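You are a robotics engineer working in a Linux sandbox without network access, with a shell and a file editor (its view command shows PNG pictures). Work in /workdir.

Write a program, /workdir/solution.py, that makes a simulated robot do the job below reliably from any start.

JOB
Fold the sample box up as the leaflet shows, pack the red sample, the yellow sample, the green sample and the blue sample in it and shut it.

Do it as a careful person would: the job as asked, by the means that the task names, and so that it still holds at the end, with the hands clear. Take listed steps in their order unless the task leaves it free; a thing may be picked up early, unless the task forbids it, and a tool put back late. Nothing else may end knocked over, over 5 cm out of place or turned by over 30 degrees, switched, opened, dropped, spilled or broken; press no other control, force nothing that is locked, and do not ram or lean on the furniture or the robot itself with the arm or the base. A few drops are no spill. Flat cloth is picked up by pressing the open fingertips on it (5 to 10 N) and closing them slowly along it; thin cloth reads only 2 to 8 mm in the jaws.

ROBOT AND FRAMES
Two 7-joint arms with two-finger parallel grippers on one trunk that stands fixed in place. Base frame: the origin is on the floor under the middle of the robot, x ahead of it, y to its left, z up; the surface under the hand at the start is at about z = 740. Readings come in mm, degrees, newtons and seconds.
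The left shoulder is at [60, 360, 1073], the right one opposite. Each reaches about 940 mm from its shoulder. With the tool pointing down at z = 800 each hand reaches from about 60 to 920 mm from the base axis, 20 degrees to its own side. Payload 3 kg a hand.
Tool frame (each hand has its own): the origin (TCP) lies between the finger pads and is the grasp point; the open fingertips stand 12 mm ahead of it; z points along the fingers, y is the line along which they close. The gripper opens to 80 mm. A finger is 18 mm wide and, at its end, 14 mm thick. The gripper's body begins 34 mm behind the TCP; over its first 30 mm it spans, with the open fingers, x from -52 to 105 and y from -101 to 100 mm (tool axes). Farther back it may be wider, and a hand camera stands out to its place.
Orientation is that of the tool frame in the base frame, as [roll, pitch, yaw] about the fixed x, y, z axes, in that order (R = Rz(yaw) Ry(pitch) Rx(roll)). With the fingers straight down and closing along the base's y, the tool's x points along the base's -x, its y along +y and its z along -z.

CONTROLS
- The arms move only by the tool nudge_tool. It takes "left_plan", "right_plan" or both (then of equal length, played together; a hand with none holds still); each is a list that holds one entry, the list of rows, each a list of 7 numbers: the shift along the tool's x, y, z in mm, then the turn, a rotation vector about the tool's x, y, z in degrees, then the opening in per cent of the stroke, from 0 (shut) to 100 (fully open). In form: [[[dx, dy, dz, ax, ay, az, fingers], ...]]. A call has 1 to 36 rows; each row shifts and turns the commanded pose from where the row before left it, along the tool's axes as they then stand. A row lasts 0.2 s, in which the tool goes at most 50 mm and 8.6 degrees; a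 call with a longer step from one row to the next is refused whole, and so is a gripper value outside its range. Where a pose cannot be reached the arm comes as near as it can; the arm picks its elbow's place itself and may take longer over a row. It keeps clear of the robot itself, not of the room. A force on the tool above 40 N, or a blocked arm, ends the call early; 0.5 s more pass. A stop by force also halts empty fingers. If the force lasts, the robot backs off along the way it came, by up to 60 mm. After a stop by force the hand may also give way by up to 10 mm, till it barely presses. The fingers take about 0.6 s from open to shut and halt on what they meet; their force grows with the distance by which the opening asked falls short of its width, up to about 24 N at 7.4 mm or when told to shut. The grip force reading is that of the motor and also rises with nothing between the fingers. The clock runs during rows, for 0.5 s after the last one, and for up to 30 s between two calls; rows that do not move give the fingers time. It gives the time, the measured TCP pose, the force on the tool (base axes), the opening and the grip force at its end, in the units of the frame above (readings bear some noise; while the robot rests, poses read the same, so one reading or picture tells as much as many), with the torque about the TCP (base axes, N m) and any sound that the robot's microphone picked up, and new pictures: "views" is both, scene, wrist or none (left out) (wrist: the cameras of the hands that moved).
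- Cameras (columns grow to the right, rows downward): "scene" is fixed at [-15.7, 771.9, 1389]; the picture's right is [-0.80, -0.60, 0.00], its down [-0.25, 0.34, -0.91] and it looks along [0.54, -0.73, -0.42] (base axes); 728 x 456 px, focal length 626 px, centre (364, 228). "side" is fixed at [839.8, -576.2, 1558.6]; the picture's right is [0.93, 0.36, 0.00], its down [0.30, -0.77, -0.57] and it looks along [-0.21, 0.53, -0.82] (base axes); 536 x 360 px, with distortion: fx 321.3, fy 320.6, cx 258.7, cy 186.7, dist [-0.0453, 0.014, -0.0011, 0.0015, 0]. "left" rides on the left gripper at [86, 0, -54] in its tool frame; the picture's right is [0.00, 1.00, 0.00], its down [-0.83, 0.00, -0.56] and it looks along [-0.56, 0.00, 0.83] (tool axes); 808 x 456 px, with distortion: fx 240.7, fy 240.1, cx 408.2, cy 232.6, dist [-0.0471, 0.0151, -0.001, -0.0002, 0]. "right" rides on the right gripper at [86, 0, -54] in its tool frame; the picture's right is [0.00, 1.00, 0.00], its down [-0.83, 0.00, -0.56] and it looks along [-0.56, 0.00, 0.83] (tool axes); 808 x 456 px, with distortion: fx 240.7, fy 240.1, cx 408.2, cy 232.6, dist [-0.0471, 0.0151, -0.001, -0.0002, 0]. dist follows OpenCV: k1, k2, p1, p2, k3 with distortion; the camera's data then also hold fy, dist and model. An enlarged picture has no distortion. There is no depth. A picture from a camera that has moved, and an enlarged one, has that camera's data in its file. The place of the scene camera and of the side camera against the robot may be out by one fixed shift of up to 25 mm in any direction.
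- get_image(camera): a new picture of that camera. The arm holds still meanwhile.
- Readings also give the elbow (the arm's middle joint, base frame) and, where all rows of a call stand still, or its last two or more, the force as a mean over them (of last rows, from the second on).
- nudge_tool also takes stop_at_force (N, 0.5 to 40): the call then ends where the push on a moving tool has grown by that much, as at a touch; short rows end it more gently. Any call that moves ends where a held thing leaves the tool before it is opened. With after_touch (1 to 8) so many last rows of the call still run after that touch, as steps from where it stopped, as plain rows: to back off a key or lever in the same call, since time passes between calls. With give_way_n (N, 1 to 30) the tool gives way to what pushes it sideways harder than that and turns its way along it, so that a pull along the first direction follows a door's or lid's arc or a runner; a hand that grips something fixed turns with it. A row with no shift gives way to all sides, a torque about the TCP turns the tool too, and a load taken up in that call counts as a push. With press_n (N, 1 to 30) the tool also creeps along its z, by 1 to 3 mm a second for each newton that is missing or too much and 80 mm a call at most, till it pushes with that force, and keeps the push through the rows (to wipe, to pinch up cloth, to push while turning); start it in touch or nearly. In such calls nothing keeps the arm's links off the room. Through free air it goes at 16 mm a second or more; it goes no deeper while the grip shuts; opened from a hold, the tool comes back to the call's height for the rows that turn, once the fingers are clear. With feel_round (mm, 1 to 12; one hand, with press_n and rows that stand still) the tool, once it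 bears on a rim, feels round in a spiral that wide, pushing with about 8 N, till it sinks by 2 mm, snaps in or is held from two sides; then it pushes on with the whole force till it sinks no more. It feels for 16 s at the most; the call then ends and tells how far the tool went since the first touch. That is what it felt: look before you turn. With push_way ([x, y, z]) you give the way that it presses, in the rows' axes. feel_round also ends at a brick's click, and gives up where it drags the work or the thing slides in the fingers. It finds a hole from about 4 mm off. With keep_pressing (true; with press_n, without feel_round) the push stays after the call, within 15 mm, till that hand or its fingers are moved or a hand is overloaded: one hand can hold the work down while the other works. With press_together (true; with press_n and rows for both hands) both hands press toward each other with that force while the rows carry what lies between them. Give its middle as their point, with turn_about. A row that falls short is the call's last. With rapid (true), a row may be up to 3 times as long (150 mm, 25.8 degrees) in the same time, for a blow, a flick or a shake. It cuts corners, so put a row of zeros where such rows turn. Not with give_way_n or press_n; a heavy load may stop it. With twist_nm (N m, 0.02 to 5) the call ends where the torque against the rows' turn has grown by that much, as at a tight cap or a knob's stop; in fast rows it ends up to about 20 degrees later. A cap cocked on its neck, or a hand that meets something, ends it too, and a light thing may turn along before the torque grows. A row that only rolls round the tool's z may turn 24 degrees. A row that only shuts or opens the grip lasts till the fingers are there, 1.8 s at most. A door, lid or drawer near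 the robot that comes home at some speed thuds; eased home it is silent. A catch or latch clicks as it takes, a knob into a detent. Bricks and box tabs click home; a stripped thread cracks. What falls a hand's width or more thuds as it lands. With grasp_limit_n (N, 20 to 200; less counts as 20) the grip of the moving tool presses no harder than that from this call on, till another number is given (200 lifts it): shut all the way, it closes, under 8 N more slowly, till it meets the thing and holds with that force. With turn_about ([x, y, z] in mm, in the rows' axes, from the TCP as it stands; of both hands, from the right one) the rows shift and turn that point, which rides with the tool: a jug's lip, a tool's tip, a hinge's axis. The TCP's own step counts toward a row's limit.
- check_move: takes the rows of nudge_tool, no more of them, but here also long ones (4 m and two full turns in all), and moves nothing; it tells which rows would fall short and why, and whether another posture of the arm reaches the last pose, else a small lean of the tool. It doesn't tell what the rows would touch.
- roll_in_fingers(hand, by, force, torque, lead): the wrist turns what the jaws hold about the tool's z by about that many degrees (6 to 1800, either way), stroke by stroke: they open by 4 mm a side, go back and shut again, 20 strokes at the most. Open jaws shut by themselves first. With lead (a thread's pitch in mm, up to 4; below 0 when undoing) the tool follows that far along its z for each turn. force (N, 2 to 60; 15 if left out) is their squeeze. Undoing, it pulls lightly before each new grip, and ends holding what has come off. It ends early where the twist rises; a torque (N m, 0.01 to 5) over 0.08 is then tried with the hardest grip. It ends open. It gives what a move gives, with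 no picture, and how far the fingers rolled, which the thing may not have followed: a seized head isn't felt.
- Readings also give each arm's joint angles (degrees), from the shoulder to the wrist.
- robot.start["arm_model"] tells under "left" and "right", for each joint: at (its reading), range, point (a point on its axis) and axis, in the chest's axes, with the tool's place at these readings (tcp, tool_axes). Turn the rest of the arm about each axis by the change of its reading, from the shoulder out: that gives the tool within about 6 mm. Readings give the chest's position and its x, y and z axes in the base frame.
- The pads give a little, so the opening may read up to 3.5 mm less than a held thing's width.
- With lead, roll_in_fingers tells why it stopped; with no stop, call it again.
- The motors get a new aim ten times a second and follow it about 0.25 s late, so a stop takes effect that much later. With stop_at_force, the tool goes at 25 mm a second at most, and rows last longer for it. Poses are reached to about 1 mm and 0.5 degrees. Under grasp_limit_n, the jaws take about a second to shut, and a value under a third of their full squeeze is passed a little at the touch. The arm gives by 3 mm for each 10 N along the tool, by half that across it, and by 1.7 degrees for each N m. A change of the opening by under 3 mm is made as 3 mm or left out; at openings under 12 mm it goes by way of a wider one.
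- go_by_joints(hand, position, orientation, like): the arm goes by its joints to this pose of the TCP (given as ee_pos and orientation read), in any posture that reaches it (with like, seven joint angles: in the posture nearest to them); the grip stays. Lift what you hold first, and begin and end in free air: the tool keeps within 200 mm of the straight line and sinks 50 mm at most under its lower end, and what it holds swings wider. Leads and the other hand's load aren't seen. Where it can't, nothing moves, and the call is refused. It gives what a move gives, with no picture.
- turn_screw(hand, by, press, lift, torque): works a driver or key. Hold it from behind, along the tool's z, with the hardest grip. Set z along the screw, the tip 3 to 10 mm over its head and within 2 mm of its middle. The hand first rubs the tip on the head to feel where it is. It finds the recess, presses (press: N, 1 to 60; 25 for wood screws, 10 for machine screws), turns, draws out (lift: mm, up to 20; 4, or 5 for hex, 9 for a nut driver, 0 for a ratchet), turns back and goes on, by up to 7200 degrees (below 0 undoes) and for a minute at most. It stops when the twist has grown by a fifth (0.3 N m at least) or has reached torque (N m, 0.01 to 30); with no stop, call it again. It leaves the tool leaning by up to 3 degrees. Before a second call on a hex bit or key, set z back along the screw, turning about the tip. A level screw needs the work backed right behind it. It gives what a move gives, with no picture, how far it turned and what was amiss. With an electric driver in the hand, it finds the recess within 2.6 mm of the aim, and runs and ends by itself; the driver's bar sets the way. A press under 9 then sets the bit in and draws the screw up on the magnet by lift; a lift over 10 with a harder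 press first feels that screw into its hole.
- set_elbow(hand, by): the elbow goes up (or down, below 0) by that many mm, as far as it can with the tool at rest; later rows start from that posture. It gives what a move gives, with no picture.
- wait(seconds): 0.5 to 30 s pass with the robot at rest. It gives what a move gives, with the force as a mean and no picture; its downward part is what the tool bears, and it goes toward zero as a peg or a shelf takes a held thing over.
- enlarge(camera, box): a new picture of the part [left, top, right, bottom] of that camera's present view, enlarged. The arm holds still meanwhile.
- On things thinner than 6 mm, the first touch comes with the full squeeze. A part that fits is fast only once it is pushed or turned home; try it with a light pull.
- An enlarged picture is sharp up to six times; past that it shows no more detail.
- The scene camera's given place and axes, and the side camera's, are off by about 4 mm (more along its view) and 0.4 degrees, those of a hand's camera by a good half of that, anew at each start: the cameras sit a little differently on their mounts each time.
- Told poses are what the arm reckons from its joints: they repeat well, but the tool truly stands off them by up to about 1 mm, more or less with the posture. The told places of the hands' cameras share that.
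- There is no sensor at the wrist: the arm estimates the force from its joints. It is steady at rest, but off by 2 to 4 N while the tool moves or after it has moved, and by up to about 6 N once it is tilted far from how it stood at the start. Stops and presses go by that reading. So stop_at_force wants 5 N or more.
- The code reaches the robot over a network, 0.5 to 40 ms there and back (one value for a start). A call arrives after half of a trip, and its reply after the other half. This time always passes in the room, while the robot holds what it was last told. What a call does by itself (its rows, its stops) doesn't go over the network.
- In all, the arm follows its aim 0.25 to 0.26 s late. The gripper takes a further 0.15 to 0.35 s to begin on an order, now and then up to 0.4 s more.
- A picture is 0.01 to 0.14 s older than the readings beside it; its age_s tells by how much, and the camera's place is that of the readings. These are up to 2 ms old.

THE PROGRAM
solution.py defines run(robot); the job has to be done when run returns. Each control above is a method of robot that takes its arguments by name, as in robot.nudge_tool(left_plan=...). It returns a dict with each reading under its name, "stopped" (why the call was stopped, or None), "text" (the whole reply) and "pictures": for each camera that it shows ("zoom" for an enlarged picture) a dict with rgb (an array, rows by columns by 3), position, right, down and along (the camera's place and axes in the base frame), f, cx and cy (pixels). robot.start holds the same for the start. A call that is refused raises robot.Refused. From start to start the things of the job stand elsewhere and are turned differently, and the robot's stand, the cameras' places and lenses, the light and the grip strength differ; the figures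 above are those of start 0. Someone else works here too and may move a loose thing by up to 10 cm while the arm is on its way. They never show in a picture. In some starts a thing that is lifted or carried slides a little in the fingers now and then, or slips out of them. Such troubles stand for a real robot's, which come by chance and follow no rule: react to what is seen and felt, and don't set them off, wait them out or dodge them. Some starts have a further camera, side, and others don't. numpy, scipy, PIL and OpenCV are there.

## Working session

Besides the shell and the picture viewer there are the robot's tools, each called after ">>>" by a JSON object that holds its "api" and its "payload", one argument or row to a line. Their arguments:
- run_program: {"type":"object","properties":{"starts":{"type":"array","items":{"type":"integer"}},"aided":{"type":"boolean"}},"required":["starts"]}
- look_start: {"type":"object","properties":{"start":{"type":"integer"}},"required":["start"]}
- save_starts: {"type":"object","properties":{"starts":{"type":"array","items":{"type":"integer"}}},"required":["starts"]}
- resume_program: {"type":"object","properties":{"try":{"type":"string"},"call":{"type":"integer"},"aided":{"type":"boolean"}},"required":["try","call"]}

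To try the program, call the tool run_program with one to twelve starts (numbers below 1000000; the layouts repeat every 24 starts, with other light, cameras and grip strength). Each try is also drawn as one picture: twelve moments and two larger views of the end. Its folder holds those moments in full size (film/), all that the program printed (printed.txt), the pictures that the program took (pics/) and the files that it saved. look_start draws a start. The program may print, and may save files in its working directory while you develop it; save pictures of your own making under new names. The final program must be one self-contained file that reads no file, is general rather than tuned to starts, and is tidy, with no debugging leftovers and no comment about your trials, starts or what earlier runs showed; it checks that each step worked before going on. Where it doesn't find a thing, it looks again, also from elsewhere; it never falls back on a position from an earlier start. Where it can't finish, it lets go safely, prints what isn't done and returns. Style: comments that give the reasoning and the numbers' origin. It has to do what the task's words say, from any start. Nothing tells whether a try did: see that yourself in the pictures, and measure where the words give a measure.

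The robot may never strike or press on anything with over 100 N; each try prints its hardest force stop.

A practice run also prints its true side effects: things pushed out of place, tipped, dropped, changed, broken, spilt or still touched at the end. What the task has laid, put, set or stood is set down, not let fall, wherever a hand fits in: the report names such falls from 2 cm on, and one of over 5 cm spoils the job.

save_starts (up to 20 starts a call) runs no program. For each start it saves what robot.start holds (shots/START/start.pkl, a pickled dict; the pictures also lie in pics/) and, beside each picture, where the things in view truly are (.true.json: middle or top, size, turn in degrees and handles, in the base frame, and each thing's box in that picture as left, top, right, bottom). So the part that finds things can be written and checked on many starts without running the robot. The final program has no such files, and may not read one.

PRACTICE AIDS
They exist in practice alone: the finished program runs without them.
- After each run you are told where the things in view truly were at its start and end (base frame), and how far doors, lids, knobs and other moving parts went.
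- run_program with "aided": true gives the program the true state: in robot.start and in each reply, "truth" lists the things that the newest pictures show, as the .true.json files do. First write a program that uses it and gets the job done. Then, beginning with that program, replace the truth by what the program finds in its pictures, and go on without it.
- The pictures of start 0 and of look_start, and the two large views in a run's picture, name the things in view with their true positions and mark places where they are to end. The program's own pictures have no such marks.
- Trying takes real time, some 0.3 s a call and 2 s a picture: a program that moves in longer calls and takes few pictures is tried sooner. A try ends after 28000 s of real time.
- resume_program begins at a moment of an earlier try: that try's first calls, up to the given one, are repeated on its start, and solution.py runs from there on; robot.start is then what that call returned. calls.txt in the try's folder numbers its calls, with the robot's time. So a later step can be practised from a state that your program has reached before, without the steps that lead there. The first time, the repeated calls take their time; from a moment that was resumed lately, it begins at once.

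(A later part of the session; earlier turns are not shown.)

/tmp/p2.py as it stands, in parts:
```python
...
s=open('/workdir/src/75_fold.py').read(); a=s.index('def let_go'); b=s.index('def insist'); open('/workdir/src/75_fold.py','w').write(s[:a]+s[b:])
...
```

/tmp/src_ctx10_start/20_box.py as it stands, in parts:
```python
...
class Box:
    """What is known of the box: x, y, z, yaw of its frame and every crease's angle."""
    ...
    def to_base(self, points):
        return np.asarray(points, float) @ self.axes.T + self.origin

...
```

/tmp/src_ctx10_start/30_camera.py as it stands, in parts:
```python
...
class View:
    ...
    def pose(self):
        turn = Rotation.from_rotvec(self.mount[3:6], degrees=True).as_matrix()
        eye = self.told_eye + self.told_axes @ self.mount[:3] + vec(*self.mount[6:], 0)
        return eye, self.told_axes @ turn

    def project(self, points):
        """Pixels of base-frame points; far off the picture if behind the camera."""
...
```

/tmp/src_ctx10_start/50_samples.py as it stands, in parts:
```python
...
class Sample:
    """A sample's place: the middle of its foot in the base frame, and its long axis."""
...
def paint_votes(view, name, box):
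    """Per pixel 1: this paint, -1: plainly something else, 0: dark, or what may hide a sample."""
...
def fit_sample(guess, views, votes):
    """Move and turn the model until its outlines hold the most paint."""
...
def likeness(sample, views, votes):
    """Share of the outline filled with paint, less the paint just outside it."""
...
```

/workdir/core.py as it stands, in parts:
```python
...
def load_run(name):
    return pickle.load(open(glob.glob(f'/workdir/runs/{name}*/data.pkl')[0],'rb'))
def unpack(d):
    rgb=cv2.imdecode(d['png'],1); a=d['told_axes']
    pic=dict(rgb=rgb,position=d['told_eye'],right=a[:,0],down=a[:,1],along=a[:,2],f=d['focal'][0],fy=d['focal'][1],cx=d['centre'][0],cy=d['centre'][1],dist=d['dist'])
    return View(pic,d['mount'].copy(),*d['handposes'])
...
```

```bash
cd /workdir; cat src/72* src/65* src/90*
```

```text
# ---------------------------------------------------------------------------
# Moving the samples
# ---------------------------------------------------------------------------

class Job:
    """All that is known of the table and the samples."""

    def __init__(self, robot):
        self.rig = Rig(robot)
        self.table = self.work = None
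        self.samples = {}

    def clearance(self, without=None):
        others = [sample for name, sample in self.samples.items() if name != without]
        return Clearance(self.table, self.rig.box, others)

    def is_packed(self, name):
        """Both ends lie within the walls."""
        ends = self.rig.box.from_base(self.samples[name].to_base([(-34, 0, 0), (34, 0, 0)]))
        return np.all(np.abs(ends[:, :2]) < (HALF_U, 62))

    def see(self, name, views, near=None):
        """Update a sample from these views. Returns whether it was found."""
        def plausible(foot):
            """On the job's own table, short of the tray of pots at its right end."""
            return (self.table.holds(foot, -25) and foot[1] > self.table.right_end + 30
                    and (near is None or np.linalg.norm((foot - near)[:2]) < 140))

        box = self.rig.box
        found = find_sample(name, views, box, self.table.level, plausible)
        if found and np.all(np.abs(box.from_base(found.foot)[:2]) < (HALF_U, HALF_V)):
            found = find_sample(name, views, box, self.table.level + CARD, plausible)
        if found:
            self.samples[name] = found
        return found is not None


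def stand_aside(rig, hand):
    """Out of the other hand's way, wherever on the table that works."""
    side = 1 if hand == "left" else -1
    rig.rise(hand, HIGH + 50)
    rig.hover(hand, rig.local(vec(440, side * 470, rig.box["z"] + HIGH + 50), DOWN), 0)
    rig.unwind(hand)


def search(job, name):
    """Look for a sample from above, from one place after another along the table."""
    rig, table = job.rig, job.table
    for x, y, yaw in ((40, -90, 0), (40, -300, 0), (130, -200, 60), (130, -200, -60), (40, -500, 0)):
        position = vec(table.edge + x, table.left_end + y, table.level + 300)
        hand = "right" if position[1] < 50 else "left"
        stand_aside(rig, OTHER[hand])
        rig.hover(hand, rig.local(position, tool(yaw), 80), 300, hold=1)
        if job.see(name, [rig.view(hand)]):
            return
    raise Trouble(f"the {name} sample is not to be seen")


def travel_height(hand, start, end, clearance, least):
    """The lowest height at which the hand, and a sample under it, miss everything on their way."""
    count = rows_needed(hand, start, end, 15, 10)
    for height in np.arange(least, 330, 20):
        ends = [(vec(*pose[0][:2], clearance.level + height), *pose[1:]) for pose in (start, end)]
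        if all(clearance.passes(hand, *pose) for pose in between(hand, *ends, count)):
            return height
    return 330


def come_above(job, name, hand, grasp, opening):
    """Stand over a sample and see it from close by. Returns whether it still lies as planned for."""
    rig, planned = job.rig, job.samples[name]
    pose = (*grasp.before(planned), opening)
    stand_aside(rig, OTHER[hand])
    height = travel_height(hand, rig.aim[hand], pose, job.clearance(), 130)
    rig.hover(hand, rig.local(*pose), height)
    for above in (110, 45):
        rig.go(hand, rig.local(pose[0] + above * Z, *pose[1:]), step=25, hold=1)
        if not job.see(name, [rig.view(hand)], planned.foot):
            search(job, name)
            return False
        # A sample looks alike from either end; keep the end that the plan counts on.
        seen = job.samples[name]
        seen.yaw = planned.yaw + wrap(seen.yaw - planned.yaw, 180)
        if np.linalg.norm(seen.foot - planned.foot) > 10 or abs(seen.yaw - planned.yaw) > 15:
            return False
        pose = (*grasp.before(seen), opening)
    return True


def bring(rig, hand, pose, clearance):
    """Carry the sample to this pose of the tool and lower it till it bears. Returns whether it is down."""
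    width = rig.width(hand)
    # As low as may be, in case it slips.
    height = travel_height(hand, (*rig.aim[hand][:2], width), (*pose, width), clearance, 40)
    position, axes, _ = waypoint = rig.local(*pose)
    rig.rise(hand, height, step=10, carrying=True)
    rig.hover(hand, waypoint, height, step=25, turn=6, carrying=True)
    if rig.width(hand) < width - 9:
        raise Slipped("the jaws are empty")
    rig.go(hand, (vec(*position[:2], min(height, position[2] + RIM + 10)), axes, None), step=10, carrying=True)
    rig.sync(hand)
    rig.go(hand, (position - 5 * Z, axes, None), step=4, stop_at_force=6, carrying=True)
    # Having slid in the fingers, it may touch a little early; on a wall or a neighbour, by 25 mm or more.
    return rig.at(hand)[2] < position[2] + 18


def carry(job, name, plan):
    """Take a sample and set it down at the plan's target, or else where it was."""
    rig, (hand, grasp, opening, target) = job.rig, plan
    if not come_above(job, name, hand, grasp, opening):
        return
    sample, clearance = job.samples[name], job.clearance(name)
    if rig.go(hand, rig.local(*grasp.before(sample), opening), step=5, stop_at_force=10):
        raise Trouble(f"the fingers do not get down round the {name} sample")
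    rig.grip(hand, 0)
    width = rig.width(hand)
    if abs(width - grasp.size) > 9:
        raise Trouble(f"the {name} sample is not in the jaws")
    for place in (target, sample):
        if bring(rig, hand, grasp.held(place), clearance):
            break
    rig.grip(hand, min(80, width + 8))
    rig.rise(hand, 110, step=12)
    job.samples[name] = place
    rig.grip(hand, 80)
    if not job.see(name, [rig.view(hand)], place.foot):
        search(job, name)


def move_sample(job, name, plan):
    """Carry a sample; if that goes wrong, find out where it is now."""
    try:
        carry(job, name, plan)
    except Trouble as trouble:
        print(f"moving the {name} sample: {trouble}")
        let_go(job.rig)
        job.rig.grip(plan[0], 80)
        if not job.see(name, [job.rig.view(plan[0])]):
            search(job, name)


def feasible(job, name, plans):
    """The first plan whose poses the arm itself says it reaches, or None."""
    rig, sample = job.rig, job.samples[name]
    for plan in plans[:8]:
        hand, grasp, opening, target = plan
        stand_aside(rig, OTHER[hand])
        route = [rig.local(position + above * Z, axes, opening)
                 for position, axes in (grasp.before(sample), grasp.held(target)) for above in (110, 0, 110)]
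        if rig.reaches(hand, route):
            return plan
    return None


def clear_the_way(job):
    """Set aside the samples that lie where the blank or the fingers will come."""
    tight, busy = (busy_area(job.rig.box, job.work, margin) for margin in (8, 16))
    for _ in range(10):
        names = [name for name, sample in job.samples.items() if in_the_way(sample, tight)]
        if not names:
            return
        for name in sorted(names, key=lambda name: -job.samples[name].foot[1]):
            plan = feasible(job, name, plan_to_park(job.samples[name], job.table, job.clearance(name), busy))
            if plan:
                move_sample(job, name, plan)
                break
    raise Trouble("a sample stays in the way")


def keep_clear(job, views):
    """Follow the samples while the box is folded, since someone may move one into the way."""
    if any(job.is_packed(name) for name in HUES):
        return
    for name, known in list(job.samples.items()):
        # From over the box a far sample's place is good to 25 mm only.
        if job.see(name, views, known.foot) and np.linalg.norm(job.samples[name].foot - known.foot) < 25:
            job.samples[name] = known
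    clear_the_way(job)


def pack(job, name):
    """Straight into the box, or first to a better place if it lies badly for that."""
    rig = job.rig
    for _ in range(8):
        if job.is_packed(name):
            return
        sample, clearance = job.samples[name], job.clearance(name)
        around = np.zeros(GRID.shape[:2], bool)
        around[cells(rig.box.to_base(lattice(range(-115, 116, 2), range(-300, 96, 2), [0])))] = True
        plan = (feasible(job, name, plan_into_box(sample, SLOTS[name], rig.box, clearance))
                or feasible(job, name, plan_to_park(sample, job.table, clearance, around)))
        if plan:
            move_sample(job, name, plan)
        else:
            search(job, name)
    raise Trouble(f"packing the {name} sample")
# ---------------------------------------------------------------------------
# Planning how a sample is taken and where it is put
# ---------------------------------------------------------------------------

# Two rows of two. The 19 mm between the rows take a finger opened by 3 mm, and the
# rows keep clear of the inner wall (v = 64) and of the back ears.
SLOTS = {"red": (40, -23), "yellow": (40, 21), "green": (-40, -23), "blue": (-40, 21)}


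class Grasp:
    """A way to take a sample, given in the sample's frame.

    The hand may lean about its closing line (pitch) or a little across it (roll), grip
    off the middle, or come askew, so that the closing jaws turn the sample into line.
    """

    def __init__(self, endwise, flipped, pitch, roll, offset, askew):
        yaw = 90 * endwise + 180 * flipped
        self.axes = rot(Z, yaw) @ rot(Y, pitch) @ rot(X, roll) @ DOWN
        # The walls are straight up to 20 mm; an end is solid only at the arch above them.
        self.point = vec(offset, 0, 24 if endwise else 20)
        self.askew = askew
        self.size = SAMPLE_LENGTH if endwise else SAMPLE_WIDTH
        self.openings = (80,) if endwise else (60,) if askew else (50, 38)
        # Only a plain grip with the palm nearly level fits into the box.
        self.packs = not (endwise or roll or offset or askew) and abs(pitch) <= 10
        self.cost = abs(pitch) / 10 + abs(roll) / 5 + abs(offset) / 20 + abs(askew) / 10 + 6 * endwise

    def held(self, sample):
        """The tool's pose with the sample in its jaws."""
        return sample.to_base(self.point), rot(Z, sample.yaw) @ self.axes

    def before(self, sample):
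        position, axes = self.held(sample)
        return position, rot(Z, self.askew) @ axes

    def palm_is_clear(self):
        palm = lattice([-24, 0, 24], [-12, 0, 12], [-34]) @ self.axes.T + self.point
        return np.all((palm[:, 2] > SAMPLE_HEIGHT + 3) | (np.abs(palm[:, 0]) > SAMPLE_LENGTH / 2 + 3))


def make_grasps():
    pitches = range(-40, 41, 10)
    ways = np.vstack([lattice([0], [0, 1], pitches, [-10, 0, 10], [-18, 0, 18], range(-40, 41, 20)),
                      lattice([1], [0, 1], pitches, [-10, 0, 10], [0], [0])])
    return sorted((g for g in (Grasp(*way) for way in ways) if g.palm_is_clear()), key=lambda g: g.cost)


GRASPS = make_grasps()


HAND_POINTS = np.vstack([
    lattice(np.linspace(-24, 24, 5), np.linspace(-100, 100, 21), [-34]),             # palm
    lattice([-32, 32], np.linspace(-102, 102, 9), [-55, -95]),                       # body
    lattice([-52], [-17, 0, 17], [-46, -80]),                                        # its plug
    lattice([74, 97], [-15, 0, 15], [-47]), lattice([112], [-15, 0, 15], [-68]),     # camera
    [(48 * c, 48 * s, z) for c, s in map(cos_sin, range(0, 360, 45)) for z in (-120, -170, -230)]])
BALL = 62 * np.array([(c * r, s * r, z) for c, s in map(cos_sin, range(0, 360, 45))
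                      for r, z in ((1, 0), (0.7, -0.7))])


def finger_points(opening):
    """The outer faces of the fingers, which flare from 18 mm above the tip."""
    profile = [(1, TIP), (7, TIP), (FINGER, TIP), (19, -14), (25, -22)]
    return np.array([(x, s * (opening / 2 + y), z) for y, z in profile for s in (-1, 1) for x in (-9, 0, 9)])


def wrist_centre(hand, position, axes):
    """From the arm model: 207 mm behind the TCP and 88 mm aside, toward the shoulder."""
    flange = position - 207 * axes[:, 2]
    toward = SHOULDER[hand] + 200 * Z - flange
    return flange + 88 * unit(toward - axes[:, 2] * (toward @ axes[:, 2]))


def arm_points(hand, position, axes, opening):
    wrist = wrist_centre(hand, position, axes)
    forearm = wrist + 130 * unit(SHOULDER[hand] + 200 * Z - wrist)
    return np.vstack([np.vstack([HAND_POINTS, finger_points(opening)]) @ axes.T + position,
                      wrist + BALL, forearm + BALL])


def within_reach(hand, position, axes):
    """The stretched arm holds the wrist 715 mm from the shoulder; keep 15 mm in hand."""
    stretch = np.linalg.norm(wrist_centre(hand, position, axes) - SHOULDER[hand])
    bearing = np.degrees(np.arctan2(*(position - SHOULDER[hand])[1::-1]))
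    last_joint = lean_and_yaw(hand, axes)[1] - YAW_MIDDLE[hand] - bearing + (-22 if hand == "left" else 22)
    return 320 < stretch < 700 and abs(last_joint) < 140


class Clearance:
    """Heights of all that a hand must miss, widened by a tight and by a roomy margin."""

    def __init__(self, table, box, samples):
        self.level = table.level
        loose = np.zeros(GRID.shape[:2], np.float32)
        for solid, axes, origin, _ in box.solids():
            low, high = solid.outline.min(0), solid.outline.max(0)
            points = lattice(np.arange(low[0], high[0] + 1, 3), np.arange(low[1], high[1] + 1, 3), [0])
            points = points[solid.holds(points)] @ axes.T + origin
            np.maximum.at(loose, cells(points), points[:, 2] + CARD / 2 - self.level)
        for sample in samples:
            points = sample.to_base(lattice(np.linspace(-35, 35, 25), np.linspace(-11, 11, 9), [SAMPLE_HEIGHT]))
            np.maximum.at(loose, cells(points), points[:, 2] - self.level)
        fixed = table.heights.astype(np.float32)
        self.tight, self.roomy = (np.maximum(cv2.dilate(loose, disc(near)), cv2.dilate(fixed, disc(far)))
                                  for near, far in ((4, 8), (12, 24)))

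    def above(self, heights, points, gap):
        return np.all(points[:, 2] - self.level > heights[cells(points)] + gap)

    def cost(self, hand, position, axes, opening):
        """0 with room to spare, 3 if tight, None if the arm cannot stand there."""
        if not within_reach(hand, position, axes):
            return None
        points = arm_points(hand, position, axes, opening)
        return 0 if self.above(self.roomy, points, 2) else 3 if self.above(self.tight, points, 2) else None

    def passes(self, hand, position, axes, opening):
        """Whether the arm, and a sample that may hang in its jaws, go by with room to spare."""
        load = lattice(np.linspace(-40, 40, 9), np.linspace(-40, 40, 9), [-30]) + position
        return self.above(self.tight, np.vstack([arm_points(hand, position, axes, opening), load]), 10)


def holds_on(sample, clearance, grasps=GRASPS, enough=10):
    """The plainest ways to take a sample: (cost, hand, grasp, opening)."""
    ways = []
    for grasp in grasps:
        if len(ways) >= enough and grasp.cost > ways[enough - 1][0]:
            break
        for hand in HANDS:
            costs = [(clearance.cost(hand, *grasp.before(sample), opening), opening) for opening in grasp.openings]
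            costs = [(cost + 0.5 * (opening < 50), opening) for cost, opening in costs if cost is not None]
            if costs:
                cost, opening = min(costs)
                ways.append((cost + grasp.cost, hand, grasp, opening))
        ways.sort(key=lambda way: way[0])
    return ways[:enough]


def plan_into_box(sample, slot, box, clearance):
    """Plans (hand, grasp, opening, target) that take a sample straight to its slot."""
    foot = box.to_base((*slot, CARD))
    plans = []
    for cost, hand, grasp, opening in holds_on(sample, clearance, [g for g in GRASPS if g.packs]):
        for target in (Sample(foot, box["yaw"] + turn) for turn in (0, 180)):
            if within_reach(hand, *grasp.held(target)):
                turn = np.diff([lean_and_yaw(hand, grasp.held(s)[1])[1] for s in (sample, target)])[0]
                plans.append((cost + abs(turn) / 180, (hand, grasp, opening, target)))
    return [plan for _, plan in sorted(plans, key=lambda p: p[0])]


def plan_to_park(sample, table, clearance, busy):
    """Plans that set a sample down outside the busy area, best where the right hand can pack it."""
    ways = holds_on(sample, clearance)
    free = ~busy & (clearance.roomy < CARD / 2)
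    upright = [grasp for grasp in GRASPS if grasp.cost == 0]
    footprint = lattice(np.linspace(-36, 36, 7), [-12, 0, 12], [0])
    spots = []
    for x, y, yaw in lattice(np.arange(table.edge + 25, table.edge + 420, 15),
                             np.arange(table.left_end - 25, table.left_end - 420, -15), range(0, 180, 30)):
        spot = Sample((x, y, table.level), yaw)
        corners = spot.to_base(footprint)
        if ways and free[cells(corners)].all() and all(table.holds(c, 12) for c in corners[[0, 2, -3, -1]]):
            again = [cost + 4 * (hand == "left") for hand in HANDS for grasp in upright
                     for cost in [clearance.cost(hand, *grasp.held(spot), 50)] if cost is not None]
            spots.append((min(again, default=7) + np.linalg.norm(spot.foot - sample.foot) / 150, spot))
    plans = []
    for spot_cost, spot in sorted(spots, key=lambda s: s[0]):
        for cost, hand, grasp, opening in ways:
            for target in (spot, Sample(spot.foot, spot.yaw + 180)):
                room = clearance.cost(hand, *grasp.held(target), opening)
                if room is not None:
                    plans.append((cost + spot_cost + room, (hand, grasp, opening, target)))
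        if len(plans) > 60:
            break
    return [plan for _, plan in sorted(plans, key=lambda p: p[0])]


def busy_area(start, work, margin=8):
    """Cells that the blank sweeps on its way to the work place, or fingers visit there."""
    blank = lattice(np.arange(-140, 141, 3), np.arange(-290, 173, 3), [0])
    blank = blank[in_blank(blank)]
    busy = np.zeros(GRID.shape[:2], bool)
    for f in np.linspace(0, 1, 12):
        busy[cells(start.changed({k: start[k] + f * (work[k] - start[k]) for k in "xy"}).to_base(blank))] = True
        busy[cells(work.changed({"yaw": f * start["yaw"]}).to_base(blank))] = True
    u, v, _ = np.moveaxis(work.from_base(np.dstack([GRID, GRID[..., 0]])), -1, 0)
    busy |= (np.abs(u) < 260) & (v < -30)    # the sides' and wings' work
    busy |= (np.abs(u) < 140) & (v < 125)    # the ears'
    busy |= (np.abs(u) < 12) & (v < 206)     # the inner wall's
    return ndimage.binary_dilation(busy, disc(margin))


def in_the_way(sample, busy):
    return busy[cells(sample.to_base(lattice(np.linspace(-36, 36, 7), [-12, 12], [0])))].any()


def choose_work_place(table, box, samples):
    """Where to fold: square to the robot, in reach of both arms and with room all round.

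    The far wing is out of reach beyond x = 620, and the left hand's holds beyond
    y = -250. The hands stand out 260 mm past the middle at the front wall, the fingers
    330 mm at the lid. Within that, as few samples as may be should need moving.
    """
    x = np.clip(table.edge + 70, 595, 620)
    low = max(table.right_end + 330, -250)
    high = max(low, min(table.left_end - 260, -150))

    def bother(work):
        busy = busy_area(box, work)
        return sum(in_the_way(sample, busy) for sample in samples) + abs(work["y"] + 170) / 200

    return min((box.changed({"x": x, "y": y, "yaw": 0.0}) for y in np.linspace(low, high, 5)), key=bother)
# ---------------------------------------------------------------------------
# The job
# ---------------------------------------------------------------------------

def get_ready(job):
    """Find everything, make room and slide the blank to where both arms can work on it."""
    rig = job.rig
    overview = survey(rig)
    job.table = Table(overview, rig.box)
    for name in HUES:
        if not job.see(name, overview):
            search(job, name)
    job.table.map_heights(job.samples.values())
    job.work = choose_work_place(job.table, rig.box, job.samples.values())
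    clear_the_way(job)
    slide_blank(job)
    stand_clear(rig, "right")
    rig.sink["left"] += feel_height(rig, "left", 0, 95, tool(-90))


def pack_all(job):
    """Pack the samples in their order, until one look into the box shows all four."""
    for _ in range(3):
        for name in HUES:
            pack(job, name)
        views = inspect(job.rig, LEANING, HIGH)
        for name in HUES:
            if not job.see(name, views):
                search(job, name)
        if all(job.is_packed(name) for name in HUES):
            return
    raise Trouble("the samples do not all stay in the box")


def shut(job):
    rig = job.rig
    insist(job, "shutting the lid", lambda: shut_lid(rig),
           lambda: rig.box["back"] > 80 and rig.box["back"] + rig.box["lid"] > 172, LEANING, HIGH)


def run(robot):
    job = Job(robot)
    steps = [("finding the things", lambda: get_ready(job)),
             ("folding the tray", lambda: fold_tray(job)),
             ("folding the lid", lambda: fold_lid(job)),
             ("packing the samples", lambda: pack_all(job)),
             ("shutting the lid", lambda: shut(job))]
    while steps:
        try:
            steps[0][1]()
        except (Trouble, robot.Refused) as trouble:
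            print(f"Stopped at: {trouble}. Not done: {', '.join(what for what, _ in steps)}.")
            let_go(job.rig)
            return
        del steps[0]
    print("The box is folded, packed and shut.")
```

```bash
cd /workdir; cat src/50* src/55*; cat guard.py armfk.py
```

```text
# ---------------------------------------------------------------------------
# The samples: painted covers, found by colour and fitted by their outline
# ---------------------------------------------------------------------------

HUES = {"red": 355, "yellow": 47, "green": 141, "blue": 212}  # in packing order
SAMPLE_LENGTH, SAMPLE_WIDTH, SAMPLE_HEIGHT = 72.0, 25.0, 31.0


def make_sample_hull():
    """Points on a cover's hull: straight walls, a round back and ends that curve in."""
    points = []
    for z, half_length, half_width in ((0, 30, 12.5), (6, 34, 12.5), (20, 36, 12.5),
                                       (26, 35, 10.5), (29.5, 33, 6), (31, 30, 0)):
        points += [(a * half_length, b * half_width, z) for a in (-1, 1) for b in (-1, 1)]
    return np.array(points, float)


SAMPLE_HULL = make_sample_hull()


class Sample:
    """A sample's place: the middle of its foot in the base frame, and its long axis."""

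    def __init__(self, foot, yaw):
        self.foot, self.yaw = np.asarray(foot, float), yaw

    def to_base(self, points):
        return np.asarray(points, float) @ rot(Z, self.yaw).T + self.foot

    def outline(self, view, grow=1.0):
        middle = vec(0, 0, SAMPLE_HEIGHT / 2)
        pixels = view.project(self.to_base(middle + (SAMPLE_HULL - middle) * grow))
        return cv2.convexHull(pixels.astype(np.float32))[:, 0]


def paint_masks(colour):
    """Where each paint shows.

    The limits part the paints from their look-alikes: the tan table and the brown cut
    edges (yellow), the pale green bench next door, and the floor, half as bright as blue.
    """
    hue, saturation, value = cv2.split(cv2.cvtColor(colour, cv2.COLOR_RGB2HSV))
    least = {"red": (0.35, 0.25), "yellow": (0.48, 0.45), "green": (0.33, 0.25), "blue": (0.38, 0.55)}
    return {name: (np.abs(wrap(hue - own)) < 14) & (saturation > least[name][0]) & (value > least[name][1])
            for name, own in HUES.items()}


def paint_votes(view, name, box):
    """Per pixel 1: this paint, -1: plainly something else, 0: dark, or what may hide a sample."""
    masks = paint_masks(view.colour)
    pixels = lattice(np.arange(2, view.width, 4), np.arange(2, view.height, 4))
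    standing = [solid for solid in box.solids() if solid[1][2, 2] < 0.95]
    hidden = view.first_hit(view.rays(pixels), view.hands + standing)[0] >= 0
    hidden = cv2.resize(hidden.reshape(view.height // 4, -1).astype(np.uint8), (view.width, view.height))
    unsure = np.any(list(masks.values()), 0) | (view.colour[..., 1] < 0.42) | (hidden > 0)
    return np.where(masks[name], 1.0, np.where(unsure, 0.0, -1.0)).astype(np.float32)


def votes_inside(votes, outline):
    """The votes within an outline, weighted by how much of each pixel it covers."""
    low = np.maximum(np.floor(outline.min(0)).astype(int) - 2, 0)
    high = np.minimum(np.ceil(outline.max(0)).astype(int) + 3, votes.shape[::-1])
    if np.any(high <= low):
        return np.zeros(1)
    fine = 4  # drawn this much finer than the pixels
    cover = np.zeros(((high - low) * fine)[::-1], np.uint8)
    cv2.fillConvexPoly(cover, np.round((outline - low + 0.5) * fine - 0.5).astype(np.int32), 255)
    cover = cv2.resize(cover, tuple(int(n) for n in high - low), interpolation=cv2.INTER_AREA) / 255.0
    return cover * votes[low[1]:high[1], low[0]:high[0]]


def fit_sample(guess, views, votes):
    """Move and turn the model until its outlines hold the most paint."""
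    def score(sample):
        return sum(votes_inside(v, sample.outline(view)).sum() for view, v in zip(views, votes))

    best = max((Sample(guess.foot, guess.yaw + turn) for turn in range(0, 180, 20)), key=score)
    best_score = score(best)
    for step in (6, 3, 1.5, 0.7, 0.35):
        for _ in range(8):
            moves = [Sample(best.to_base(s * step * axis), best.yaw) for s in (-1, 1) for axis in (X, Y)]
            moves += [Sample(best.foot, best.yaw + s * 2 * step) for s in (-1, 1)]
            scores = [score(move) for move in moves]
            if max(scores) <= best_score:
                break
            best, best_score = moves[int(np.argmax(scores))], max(scores)
    return best


def likeness(sample, views, votes):
    """Share of the outline filled with paint, less the paint just outside it."""
    area = filled = spilt = 0.0
    for view, v in zip(views, votes):
        inner, outer = (votes_inside(v, sample.outline(view, grow)) for grow in (1.0, 1.35))
        if inner.max() > 0 or view.sees([sample.to_base((0, 0, SAMPLE_HEIGHT / 2))])[0]:
            area += cv2.contourArea(sample.outline(view))
            filled += inner.sum()
            spilt += outer[outer > 0].sum() - inner[inner > 0].sum()
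    return (filled - 2 * spilt) / area if area else 0.0


def find_sample(name, views, box, level, plausible):
    """The best-fitting patch of this paint at a plausible place, or None."""
    votes = [paint_votes(view, name, box) for view in views]
    guesses = []
    for view, v in zip(views, votes):
        _, _, stats, middles = cv2.connectedComponentsWithStats((v > 0).astype(np.uint8))
        eye = view.pose()[0]
        for area, ray in zip(stats[1:, cv2.CC_STAT_AREA], view.rays(middles)[1:]):
            depth = (level + SAMPLE_HEIGHT / 2 - eye[2]) / ray[2]
            foot = eye + depth * ray - SAMPLE_HEIGHT / 2 * Z
            # The smallest side of a sample covers 775 mm2.
            big = depth > 0 and area * (depth / view.focal[0]) ** 2 > 400
            if big and plausible(foot) and all(np.linalg.norm(foot - g.foot) > 20 for g in guesses):
                guesses.append(Sample(foot, 0))
    fits = [fit_sample(guess, views, votes) for guess in guesses]
    rated = [(likeness(fit, views, votes), fit) for fit in fits if plausible(fit.foot)]
    rating, best = max(rated, key=lambda r: r[0], default=(0, None))
    # Seen end on, into its dark hollow, a sample still rates 0.45.
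    return best if rating > 0.33 else None
# ---------------------------------------------------------------------------
# The table: where it is bare, and how high the things on it may stand
# ---------------------------------------------------------------------------

CELL = 4.0
GRID_X, GRID_Y = np.arange(240, 1140, CELL), np.arange(-860, 660, CELL)
GRID = np.stack(np.meshgrid(GRID_X, GRID_Y, indexing="ij"), -1)


def cells(points):
    """Index of the grid cell under each point."""
    index = np.round((np.asarray(points)[..., :2] - GRID[0, 0]) / CELL).astype(int)
    return np.clip(index[..., 0], 0, len(GRID_X) - 1), np.clip(index[..., 1], 0, len(GRID_Y) - 1)


def disc(radius):
    reach = np.arange(-int(radius / CELL), int(radius / CELL) + 1) * CELL
    return (np.hypot(*np.meshgrid(reach, reach)) <= radius + 0.5).astype(np.uint8)


class Table:
    """The job's own table top: its front edge, its two ends and a map of heights."""

    def __init__(self, views, box):
        self.views, self.level = views, box["z"]
        self.ground = np.dstack([GRID, np.full(GRID.shape[:2], self.level)])
        self.seen = [v.sees(self.ground.reshape(-1, 3)).reshape(GRID.shape[:2]) for v in views]
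        self.colours = [lookup(cv2.GaussianBlur(v.colour, (0, 0), 1.0), v.project(self.ground)) for v in views]
        flat = box.from_base(self.ground.reshape(-1, 3)) * vec(1, 1, 0)
        blank = in_blank(flat).reshape(GRID.shape[:2])
        self.blank = ndimage.binary_dilation(blank, disc(12))
        # What lies round the blank is mostly table, which gives the table's colour.
        self.own = self.like(ndimage.binary_dilation(blank, disc(28)) & ~self.blank)
        middle = np.abs(GRID_Y - box["y"]) < 300
        first = GRID_X[self.own.argmax(0)][middle & self.own.any(0)]
        self.edge = np.percentile(first, 30)
        # Across the table, the top runs on for as long as a fifth of a 200 mm band is bare.
        band = (GRID_X > self.edge + 40) & (GRID_X < self.edge + 240)
        runs = ndimage.label((self.own | self.blank)[band].mean(0) > 0.2)[0]
        along = GRID_Y[runs == runs[cells(box.origin)[1]]]
        self.right_end, self.left_end = along[0], along[-1]
        self.heights = None

    def like(self, patch):
        """Cells that some view shows in this patch's tint; shade changes only the brightness."""
        tints = [np.log((c[..., [0, 2]] + 0.01) / (c[..., [1]] + 0.01)) for c in self.colours]
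        known = [t[patch & seen] for t, seen in zip(tints, self.seen)]
        if not sum(len(k) for k in known):
            return np.zeros_like(patch)
        tint = np.median(np.concatenate(known), 0)
        return np.any([ndimage.binary_opening(seen & (np.linalg.norm(t - tint, axis=2) < 0.055)
                                              & (c[..., 1] > 0.35), np.ones((2, 2)))
                       for t, c, seen in zip(tints, self.colours, self.seen)], 0)

    def holds(self, point, margin=0.0):
        return point[0] > self.edge + margin and self.right_end + margin < point[1] < self.left_end - margin

    def map_heights(self, samples):
        """Heights of everything but the box and the samples, which move."""
        x, y = GRID[..., 0], GRID[..., 1]
        beyond = self.like((y > self.left_end + 12) & (y < self.left_end + 28)
                           & (x > self.edge) & (x < self.edge + 300))
        bare = self.own | self.blank | (beyond & (y > self.left_end)) | (np.abs(y - self.left_end - 2) < 12)
        bare |= (x < self.edge + 10) & (y < self.left_end)  # in front of the table there is only floor
        for view, seen in zip(self.views, self.seen):
            hidden = np.zeros(view.pale.shape, np.uint8)
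            for sample in samples:
                cv2.fillConvexPoly(hidden, np.round(sample.outline(view, 1.3)).astype(np.int32), 1)
            bare |= seen & (lookup(hidden, view.project(self.ground)) > 0) & (y < self.left_end + 20)
        taken = ndimage.binary_opening(~bare, np.ones((3, 3)))
        # The samples' shadows leave specks.
        specks = ndimage.label(taken)[0]
        beside = np.any([np.linalg.norm(GRID - sample.foot[:2], axis=2) < 70 for sample in samples], 0)
        for label in np.unique(specks[beside & taken]):
            if np.sum(specks == label) * CELL ** 2 < 1200:
                taken[specks == label] = False
        # Tools and trays get 120 mm. Whatever hides the table for more than 160 mm is
        # taken for a leaflet: it leans back by 36 degrees and overhangs its stand.
        self.heights = 120.0 * taken
        for j in range(len(GRID_Y)):
            for run, in ndimage.find_objects(ndimage.label(taken[:, j] & (GRID_X > self.edge + 60))[0]):
                if (run.stop - run.start) * CELL > 160 and GRID_Y[j] > self.right_end:
                    behind = GRID_X[run.start:] - GRID_X[run.start]
                    self.heights[run.start:, j] = np.minimum(15 + 1.4 * behind, 290)
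                    break
import sys; sys.path.insert(0,'/workdir')
from armfk import *
def parts(h,r):
    P,A_,t,R=fk(h,r[h+'_joint angles']); w=P[4]; z=R[:,2]; f=unit(P[3]-w); s=1 if h=='right' else -1
    return (w+s*85*A_[5],w+s*75*A_[5]+130*f),[(w,t-207*z),(t-110*z,t-260*z),(t-65*z-70*R[:,1],t-65*z+70*R[:,1])],np.linalg.norm(w-SHOULDER[h])
def gd(r):
    a,b=parts('left',r),parts('right',r)
    return min(segd(*x[0],*s)-(10 if i==2 else 0) for x,y in((a,b),(b,a)) for i,s in enumerate(y[1])),a[2],b[2]
n=sys.argv[1] if len(sys.argv)>1 else sorted(glob.glob('/workdir/runs/*'))[-1].split('/')[-1][:3]
for d in sorted(glob.glob(f'/workdir/runs/{n}*/data.pkl')):
    D=pickle.load(open(d,'rb')); P=sorted(D['points']); C=D['extra']['calls']; out=[]
    for a,b in zip(P,P[1:]+[9999]):
        c=[(gd(r),r) for n_,_,r,_ in C if a<n_<=b]
        if not c: continue
        g=np.array([x[0] for x in c]); s=''
        if g[:,0].min()<125: s+=f' guard{g[:,0].min():.0f}'
        for i,h in ((1,'L'),(2,'R')):
            if g[:,i].max()>700: s+=f' {h}far{g[:,i].max():.0f}'
            if g[:,i].min()<310: s+=f' {h}near{g[:,i].min():.0f}'
        for h in HANDS:
            q=np.array([r[h+'_joint angles'] for _,r in c]); R=np.array(MODEL[h]['range']); m=np.minimum(q-R[:,0],R[:,1]-q).min(0)
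            for j in np.where(m<6)[0]: s+=f' {h[0]}J{j+1}:{m[j]:.0f}'
        f=max(np.linalg.norm(r[h+'_ft_force']) for _,r in c for h in HANDS)
        if f>30: s+=f' F{f:.0f}'
        if s: out.append(f"{D['points'][a][0]}{s}")
    print(d.split('/')[-2],'; '.join(out))
from core import *
MODEL=pickle.load(open('/workdir/shots/0/start.pkl','rb'))['arm_model']
def fk(h,q):
    m=MODEL[h]; R=np.eye(3); t=vec(0,0,1073); P=[];Ax=[]
    for a,p,at,x in zip(m['axis'],m['point'],m['at'],q):
        P.append(R@vec(*p)+t); Ax.append(R@vec(*a)); r=rot(a,x-at); t=t+R@(vec(*p)-r@vec(*p)); R=R@r
    return np.array(P),np.array(Ax),R@vec(*m['tcp'])+t,R@np.array(m['tool_axes']).T
def segd(a,b,c,d):
    s=np.linspace(0,1,30)[:,None]; return np.linalg.norm((a+(b-a)*s)[:,None]-(c+(d-c)*s)[None],axis=2).min()
```

```bash
cd /workdir; cat core.py | head -80; cat dev.py | head -120; tail -30 runs/073_start11/printed.txt | cut -c1-200; ls runs/073_start11 runs/073_start11/pics | tail -12
```

```text
import glob
_src=''.join(open(f).read()+'\n\n' for f in sorted(glob.glob('/workdir/src/[0-8]*.py')))
open('/tmp/core_all.py','w').write(_src)
exec(compile(_src,'/tmp/core_all.py','exec'))
np.set_printoptions(precision=2,suppress=True,linewidth=200)
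def hand_of(r,h): return (vec(*r[h+'_ee_pos']),Rotation.from_euler('xyz',r[h+'_orientation'],degrees=True).as_matrix(),r[h+'_width'])
def overlay(view,box,path,scale=2,pale=False):
    im=view.rgb[...,::-1].copy() if not pale else cv2.cvtColor(np.clip(view.pale*200,0,255).astype(np.uint8),cv2.COLOR_GRAY2BGR)
    im=cv2.resize(im,None,fx=scale,fy=scale,interpolation=cv2.INTER_CUBIC)
    e=Edges(view,box); f=e.found()
    for p,ok in zip(e.pixels,f): cv2.circle(im,tuple(int(x) for x in ((p+.5)*scale-.5)*16),20,(0,200,0) if ok else (0,0,255),-1,cv2.LINE_AA,4)
    if path: cv2.imwrite(path,im)
    return im

import pickle,json
def start_views(st):
    r=pickle.load(open(f'/workdir/shots/{st}/start.pkl','rb'))
    return [View(r['pictures'][h],np.zeros(8),hand_of(r,h),hand_of(r,o)) for h,o in (('right','left'),('left','right'))],r
def start_truth(st):
    T={}
    for f in glob.glob(f'/workdir/shots/{st}/pics/*.true.json'):
        j=json.load(open(f)); j=j if isinstance(j,list) else j.get('things',j)
        for t in j: T[t['name']]=t
    return T

def load_run(name):
    return pickle.load(open(glob.glob(f'/workdir/runs/{name}*/data.pkl')[0],'rb'))
def unpack(d):
    rgb=cv2.imdecode(d['png'],1); a=d['told_axes']
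    pic=dict(rgb=rgb,position=d['told_eye'],right=a[:,0],down=a[:,1],along=a[:,2],f=d['focal'][0],fy=d['focal'][1],cx=d['centre'][0],cy=d['centre'][1],dist=d['dist'])
    return View(pic,d['mount'].copy(),*d['handposes'])
def map_picture(heights,samples={},zoom=2):
    im=cv2.applyColorMap(np.clip(heights*.85,0,255).astype(np.uint8),cv2.COLORMAP_TURBO); im[heights==0]=255
    im=cv2.resize(im,None,fx=zoom,fy=zoom,interpolation=0)
    for k,s in samples.items():
        s=s if isinstance(s,Sample) else Sample(*s)
        q=((s.to_base([(-36,-12,0),(36,-12,0),(36,12,0),(-36,12,0)])[:,:2]-GRID[0,0])/CELL*zoom)[:,::-1].round().astype(np.int32)
        cv2.fillConvexPoly(im,q,dict(red=(0,0,255),yellow=(0,200,200),green=(0,160,0),blue=(255,0,0))[k])
    return im[::-1,::-1].copy()

# ======================= development wrapper (not part of the program) =======================
import pickle, base64, traceback, time, zlib
np.set_printoptions(precision=1, suppress=True, linewidth=220)
SHORT={('side',-1):'NS',('side',1):'FS',('ear',-1,1):'NFE',('ear',1,1):'FFE',('ear',-1,-1):'NBE',('ear',1,-1):'FBE','front':'FW','top':'WT','inner':'IW','back':'BW','lid':'LID','flap':'FL',('wing',-1):'NW',('wing',1):'FWG'}
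TRUE={'right side':'NS','left side':'FS','right front ear':'NFE','left front ear':'FFE','right back ear':'NBE','left back ear':'FBE','front wall':'FW','wall top':'WT','inner wall':'IW','back wall':'BW','lid':'LID','lid flap':'FL','right lid wing':'NW','left lid wing':'FWG'}
class Dev:
    n=0; T={}; rig=None; looks=[]; gap=(99,); trace=False; points={}; t0=time.time(); fmax=(0,)
class Spy:
    def __init__(s,robot): s.r=robot; s.start=robot.start; s.Refused=robot.Refused; s.see(robot.start)
    def see(s,r):
        for t in r.get('truth') or []: Dev.T[t['name'].replace('sample box ','')]=dict(t,n=Dev.n)
    def __getattr__(s,name):
        def call(**k):
            if Dev.trace and name=='nudge_tool': k['views']='wrist'
            r=getattr(s.r,name)(**k)
            if name!='check_move': Dev.n+=1
            s.see(r)
            if name=='go_by_joints': print(f'  #{Dev.n} unwind',k['hand'],np.round(Dev.rig.reading[k['hand']+'_joint angles'][:3]),'->',np.round(r[k['hand']+'_joint angles'][:3]),r['stopped'] or '')
            if 'left_joint angles' in r: Dev.extra.setdefault('calls',[]).append((Dev.n,name,{k:v for k,v in r.items() if k.startswith(('left_','right_','stopped'))},'other arm' in r['text']))
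            if name=='nudge_tool':
                ex=[l for l in r['text'].split('\n') if not l.startswith(('t:','left_','right_','chest','stops so','left joints','right joints','truth','picture','hardest')) and l.strip()]
                if ex and not ('stop_at_force' in k and len(ex)==1): print(f'  #{Dev.n} TXT',[e[:170] for e in ex])
                if Dev.trace:
                    g=Dev.rig; g.reading=r; f=lambda v:','.join(f'{x:.0f}' for x in v)
                    print(f'  #{Dev.n}',*[f"{h[0]}({f(g.at(h))}) F({f(g.force(h))}) w{g.width(h):.0f}" for h in HANDS if h+'_plan' in k],true_line(Dev.trace))
            return r
        return call
def true_line(only=None):
    if 'sample box' not in Dev.T: return ''
    b=Dev.T['sample box']
    return ' '.join(f"{v}{Dev.T[k]['now']:.0f}" for k,v in TRUE.items() if k in Dev.T and Dev.T[k]['n']==Dev.n and abs(Dev.T[k]['now'])>.5 and (only is True or not only or v in only))+f" |{b['centre'][0]:.0f},{b['centre'][1]:.0f},{b['centre'][2]-741:.0f} y{wrap(b['yaw']-180):.0f} t{b['tilt']}"
def true_state():
    if 'sample box' not in Dev.T: return None
    b=Dev.T['sample box']; inv={v:k for k,v in SHORT.items()}
    return {'x':b['centre'][0],'y':b['centre'][1],'z':740.,'yaw':wrap(b['yaw']-180),**{inv[v]:Dev.T[k]['now'] for k,v in TRUE.items() if k in Dev.T}}
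def pack_view(v):
    d={k:x for k,x in v.__dict__.items() if k not in('colour','pale','hands','rgb')}; d['mount']=v.mount.copy()
    d['png']=cv2.imencode('.png',v.rgb)[1]; d['handposes']=v.handposes; return d
_View_init=View.__init__
def _vi(s,picture,mount,own,other): _View_init(s,picture,mount,own,other); s.handposes=(own,other); s.n=Dev.n
View.__init__=_vi
_fit_box=fit_box
def fit_box(box,views,scans):
    t=time.time(); r=_fit_box(box,views,scans); T=true_state()
    Dev.looks.append(dict(n=Dev.n,prior=box.state,views=[pack_view(v) for v in views],scans=scans,fit=r and r.state,truth=T))
    e=r or box; sup=support(e,views)
    line=f"#{Dev.n} look{len(views)} {'ok' if r else 'NONE'} {sup[0]}/{sup[1]} {time.time()-t:.0f}s "
    if T:
        line+=f"d({e['x']-T['x']:.1f},{e['y']-T['y']:.1f},{e['yaw']-T['yaw']:.1f}) "+' '.join(f"{SHORT[k]}{e[k]:.0f}/{T[k]:.0f}" for k in SHORT if k in T and (k in scans or abs(e[k]-T[k])>3))
    else: line+=f"({e['x']:.1f},{e['y']:.1f},{e['yaw']:.1f}) "+' '.join(f"{SHORT[k]}{e[k]:.0f}" for k in SHORT if k in scans or abs(e[k]-box[k])>3)
    if len(views)>1 or not r or VERBOSE or np.linalg.norm(e.origin-box.origin)>4: print(line)
    return r
_BODY=[block(-22,22,-100,100,-100,-34),block(-32,32,-102,102,-100,-55),block(-52,-28,-17,17,-80,-46),block(74,112,-15,15,-80,-47),block(-48,48,-48,48,-260,-100)]
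def hand_gap(a,b):
    pts=np.vstack([HAND_POINTS,finger_points(a[2])])@a[1].T+a[0]; q=(pts-b[0])@b[1]
    S=_BODY+[block(-9,9,s*b[2]/2,s*(b[2]/2+15),-34,12) for s in(-1,1)]
    return min((q@x.normals.T-x.offsets).max(1).min() for x in S)
_paths=Rig.paths
def _p(s,routes,step,turn):
    P=_paths(s,routes,step,turn); n=len(next(iter(P.values())))
    for i in range(n):
        a,b=[(q[0]+s.offset(h),q[1],q[2]) for h in HANDS for q in [P[h][i] if h in P else s.aim[h]]]
        if np.linalg.norm(a[0]-b[0])<330:
            g=min(hand_gap(a,b),hand_gap(b,a))
            if g<Dev.gap[0]: Dev.gap=(g,Dev.n+1)
    return P
Rig.paths=_p
def stage(name):
    f=globals()[name]
    def w(*a,**k):
        job=Dev.job; tag=name+str([x for x in a[1:] if isinstance(x,(int,str,tuple))] or '')
        Dev.points[Dev.n]=(tag,job_state(job)); Dev.gap=(99,); n0=Dev.n; old=Dev.trace
        if name in TRACE: Dev.trace=TRACE[name]
        print(f'>> #{Dev.n} {tag} t={job.rig.reading["t"]:.0f} real={time.time()-Dev.t0:.0f}')
        try: return f(*a,**k)
        finally:
            Dev.trace=old
            if Dev.gap[0]<12: print('   hand gap',round(Dev.gap[0]),'at',Dev.gap[1])
    globals()[name]=w
def job_state(job):
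    g=job.rig; d=dict(box=g.box.state,mount=g.mount,sink=g.sink,aim=g.aim,clicks=g.clicks)
    for k,v in job.__dict__.items():
        if k=='table' and v is not None: d[k]={a:b for a,b in v.__dict__.items() if a in('level','edge','right_end','left_end','heights')}
        elif k=='samples': d[k]={a:b and (b.foot,b.yaw) for a,b in v.items()}
        elif k=='work' and v is not None: d[k]=v.state
        elif k!='rig': d[k]=v
    return zlib.compress(pickle.dumps(d))
def load_state(job,blob):
    d=pickle.loads(zlib.decompress(base64.b64decode(blob))); g=job.rig
    g.box=Box(d.pop('box')); g.mount=d.pop('mount'); g.sink=d.pop('sink'); g.aim=d.pop('aim'); g.clicks=d.pop('clicks')
    for k,v in d.items():
        if k=='table' and v is not None: job.table=Table.__new__(Table); job.table.__dict__.update(v)
        elif k=='samples': job.samples={a:b and Sample(*b) for a,b in v.items()}
        elif k=='work' and v is not None: job.work=Box(v)
        else: setattr(job,k,v)
for _n in STAGES:
    if _n in globals(): stage(_n)
_Job_init=Job.__init__
def _ji(s,robot):
    _Job_init(s,robot); Dev.job=s; Dev.rig=s.rig
    if RESUME: load_state(s,RESUME[1]); Dev.n=RESUME[0]
Job.__init__=_ji
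_run=run
def run(robot):
    Dev.n=0; Dev.T={}; Dev.looks=[]; Dev.points={}; Dev.t0=time.time(); Dev.extra={}
    try: (globals().get('experiment') or _run)(Spy(robot))
    except Exception: print(traceback.format_exc()[-900:])
    finally:
        print('END',Dev.n,true_line(),f'real={time.time()-Dev.t0:.0f}')
        pickle.dump(dict(looks=Dev.looks,points=Dev.points,extra=Dev.extra,T=Dev.T),open('data.pkl','wb'))
        print('\n'*4000)
_see=Job.see
def _s(job,name,views,near=None):
    t=time.time(); ok=_see(job,name,views,near); T=Dev.T.get(name+' sample'); s=job.samples.get(name)
    Dev.extra.setdefault('sees',[]).append(dict(n=Dev.n,name=name,views=[pack_view(v) for v in views],box=job.rig.box.state,ok=ok,fit=s and (s.foot,s.yaw),truth=T))
    if len(views)==2 and near is not None and (not ok or not T or np.linalg.norm(s.foot[:2]-T['centre'][:2])<25): pass
    elif not ok: print(f'#{Dev.n} see {name} NONE')
    elif T:
        d=s.foot[:2]-T['centre'][:2]; a=wrap(s.yaw-T['yaw'],180)






























707_left.json
707_left.png
711_left.json
711_left.png
715_right.json
715_right.png
719_right.json
719_right.png
723_right.json
723_right.png
727_right.json
727_right.png
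```

```bash
cd /workdir; grep -v '^$' runs/073_start11/printed.txt | tail -28 | cut -c1-220; python3 - <<'E'
from core import *
D=load_run('073_start11')
print(D['T']['green sample'])
S=[s for s in D['extra']['sees'] if s['name']=='green'][-8:]
print([(s['n'],s['ok']) for s in S])
E
```

```text
>> #502 crease_on_table[('wing', 1)] t=1000 real=1188
#524 look2 ok 426/443 2s d(1.0,1.5,-0.2) NS85/89 FWG97/96
>> #524 crease_on_table[('wing', -1)] t=1050 real=1246
#546 look2 ok 417/438 0s d(0.8,1.5,0.4) NS85/89 NW94/95
>> #546 raise_back t=1102 real=1311
   hand gap -8 at 559
#569 look2 ok 415/448 9s d(1.9,0.3,0.0) NS83/89 BW45/45 LID3/0 FWG100/96
>> #569 pack['red'] t=1158 real=1412
   right cost0 askew0 open50 (600,187)->(662,-178,0)
#588 see red d(4.9,1.1,-1) tilt0 0s
   off [-3.9 -0.4 14.6] 0 tilt 0 BW45 |620,-155,0 y0 t0
>> #588 pack['yellow'] t=1200 real=1446
   left cost1 askew0 open50 (818,146)->(662,-134,180)
   off [-0.9 -1.4 14.6] 0 tilt 0 BW45 |620,-155,0 y0 t0
>> #607 pack['green'] t=1237 real=1477
   left cost7 askew-20 open60 (918,158)->(727,42,0)
   off [-1.  -1.  14.6] 0 tilt 0  |620,-155,0 y0 t0
   left cost0 askew0 open50 (726,40)->(582,-178,0)
  #639 TXT ['stopped in row 7 (left hand): the held thing left the tool; the commanded pose is now the measured one']
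moving the green sample: stopped in row 7 (left hand): the held thing left the tool; the commanded pose is now the measured one
#643 see green NONE
#647 see green NONE
#651 see green NONE
#655 see green NONE
#659 see green NONE
#663 see green NONE
Stopped at: the green sample is not to be seen. Not done: packing the samples, shutting the lid.
END 665 FL76 NW95 FWG96 |620,-155,0 y0 t0 real=1546
{'name': 'green sample', 'centre': [670.0, -63.0, 755.0], 'size': [72.0, 25.0, 31.0], 'yaw': 0.0, 'tilt': 180, 'foot_top_z': [740.0, 771.0], 'n': 665}
[(633, True), (635, True), (643, False), (647, False), (651, False), (655, False), (659, False), (663, False)]
```

```bash
cd /workdir; python3 - <<'E'
from core import *
D=load_run('073_start11')
S=[s for s in D['extra']['sees'] if s['name']=='green'][-6:]
ims=[]
for s in S:
    v=unpack(s['views'][0]); box=Box(s['box'])
    votes=paint_votes(v,'green',box)
    t=Sample((670,-63,740),0)
    c=v.project(t.to_base([(0,0,15)]))[0]
    f=fit_sample(t,[v],[votes])
    print(s['n'],c,v.pose()[0],f.foot,f.yaw,likeness(f,[v],[votes]))
    im=cv2.copyMakeBorder(v.rgb[...,::-1].copy(),200,200,200,200,0); vo=cv2.copyMakeBorder(((votes+1)*127).astype(np.uint8),200,200,200,200,0)
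    x,y=np.clip(c.astype(int)+200,60,[1100,780])
    a=im[y-50:y+50,x-60:x+60]; b=cv2.cvtColor(vo[y-50:y+50,x-60:x+60],8)
    ims.append(cv2.resize(np.vstack([a,b]),None,fx=2,fy=2,interpolation=cv2.INTER_CUBIC))
cv2.imwrite('/tmp/a.png',np.hstack(ims))
E
```

```text
643 [356.65 214.51] [559.93 -16.55 944.73] [699.62 -96.76 740.  ] 164.70000000000002 -0.07101372980241204
647 [278.98 197.34] [ 503.93  139.75 1095.33] [675.13 -76.14 740.  ] 135.4 -0.01564571577230144
651 [408.76 196.19] [ 509.04  -65.19 1093.64] [643.82 -80.28 740.  ] -1.4 -0.1369738900620361
655 [373.49  67.12] [ 638.9   -38.95 1093.45] [651.38 -82.19 740.  ] 2.3 -0.06953796150485093
659 [367.31 195.76] [ 643.26  106.86 1094.15] [670.78 -70.41 740.  ] 3.6 0.029119445110286375
663 [536.28 197.31] [ 508.65 -264.69 1093.64] [687.76 -83.29 740.  ] -4.6 -0.04710474274782497
```

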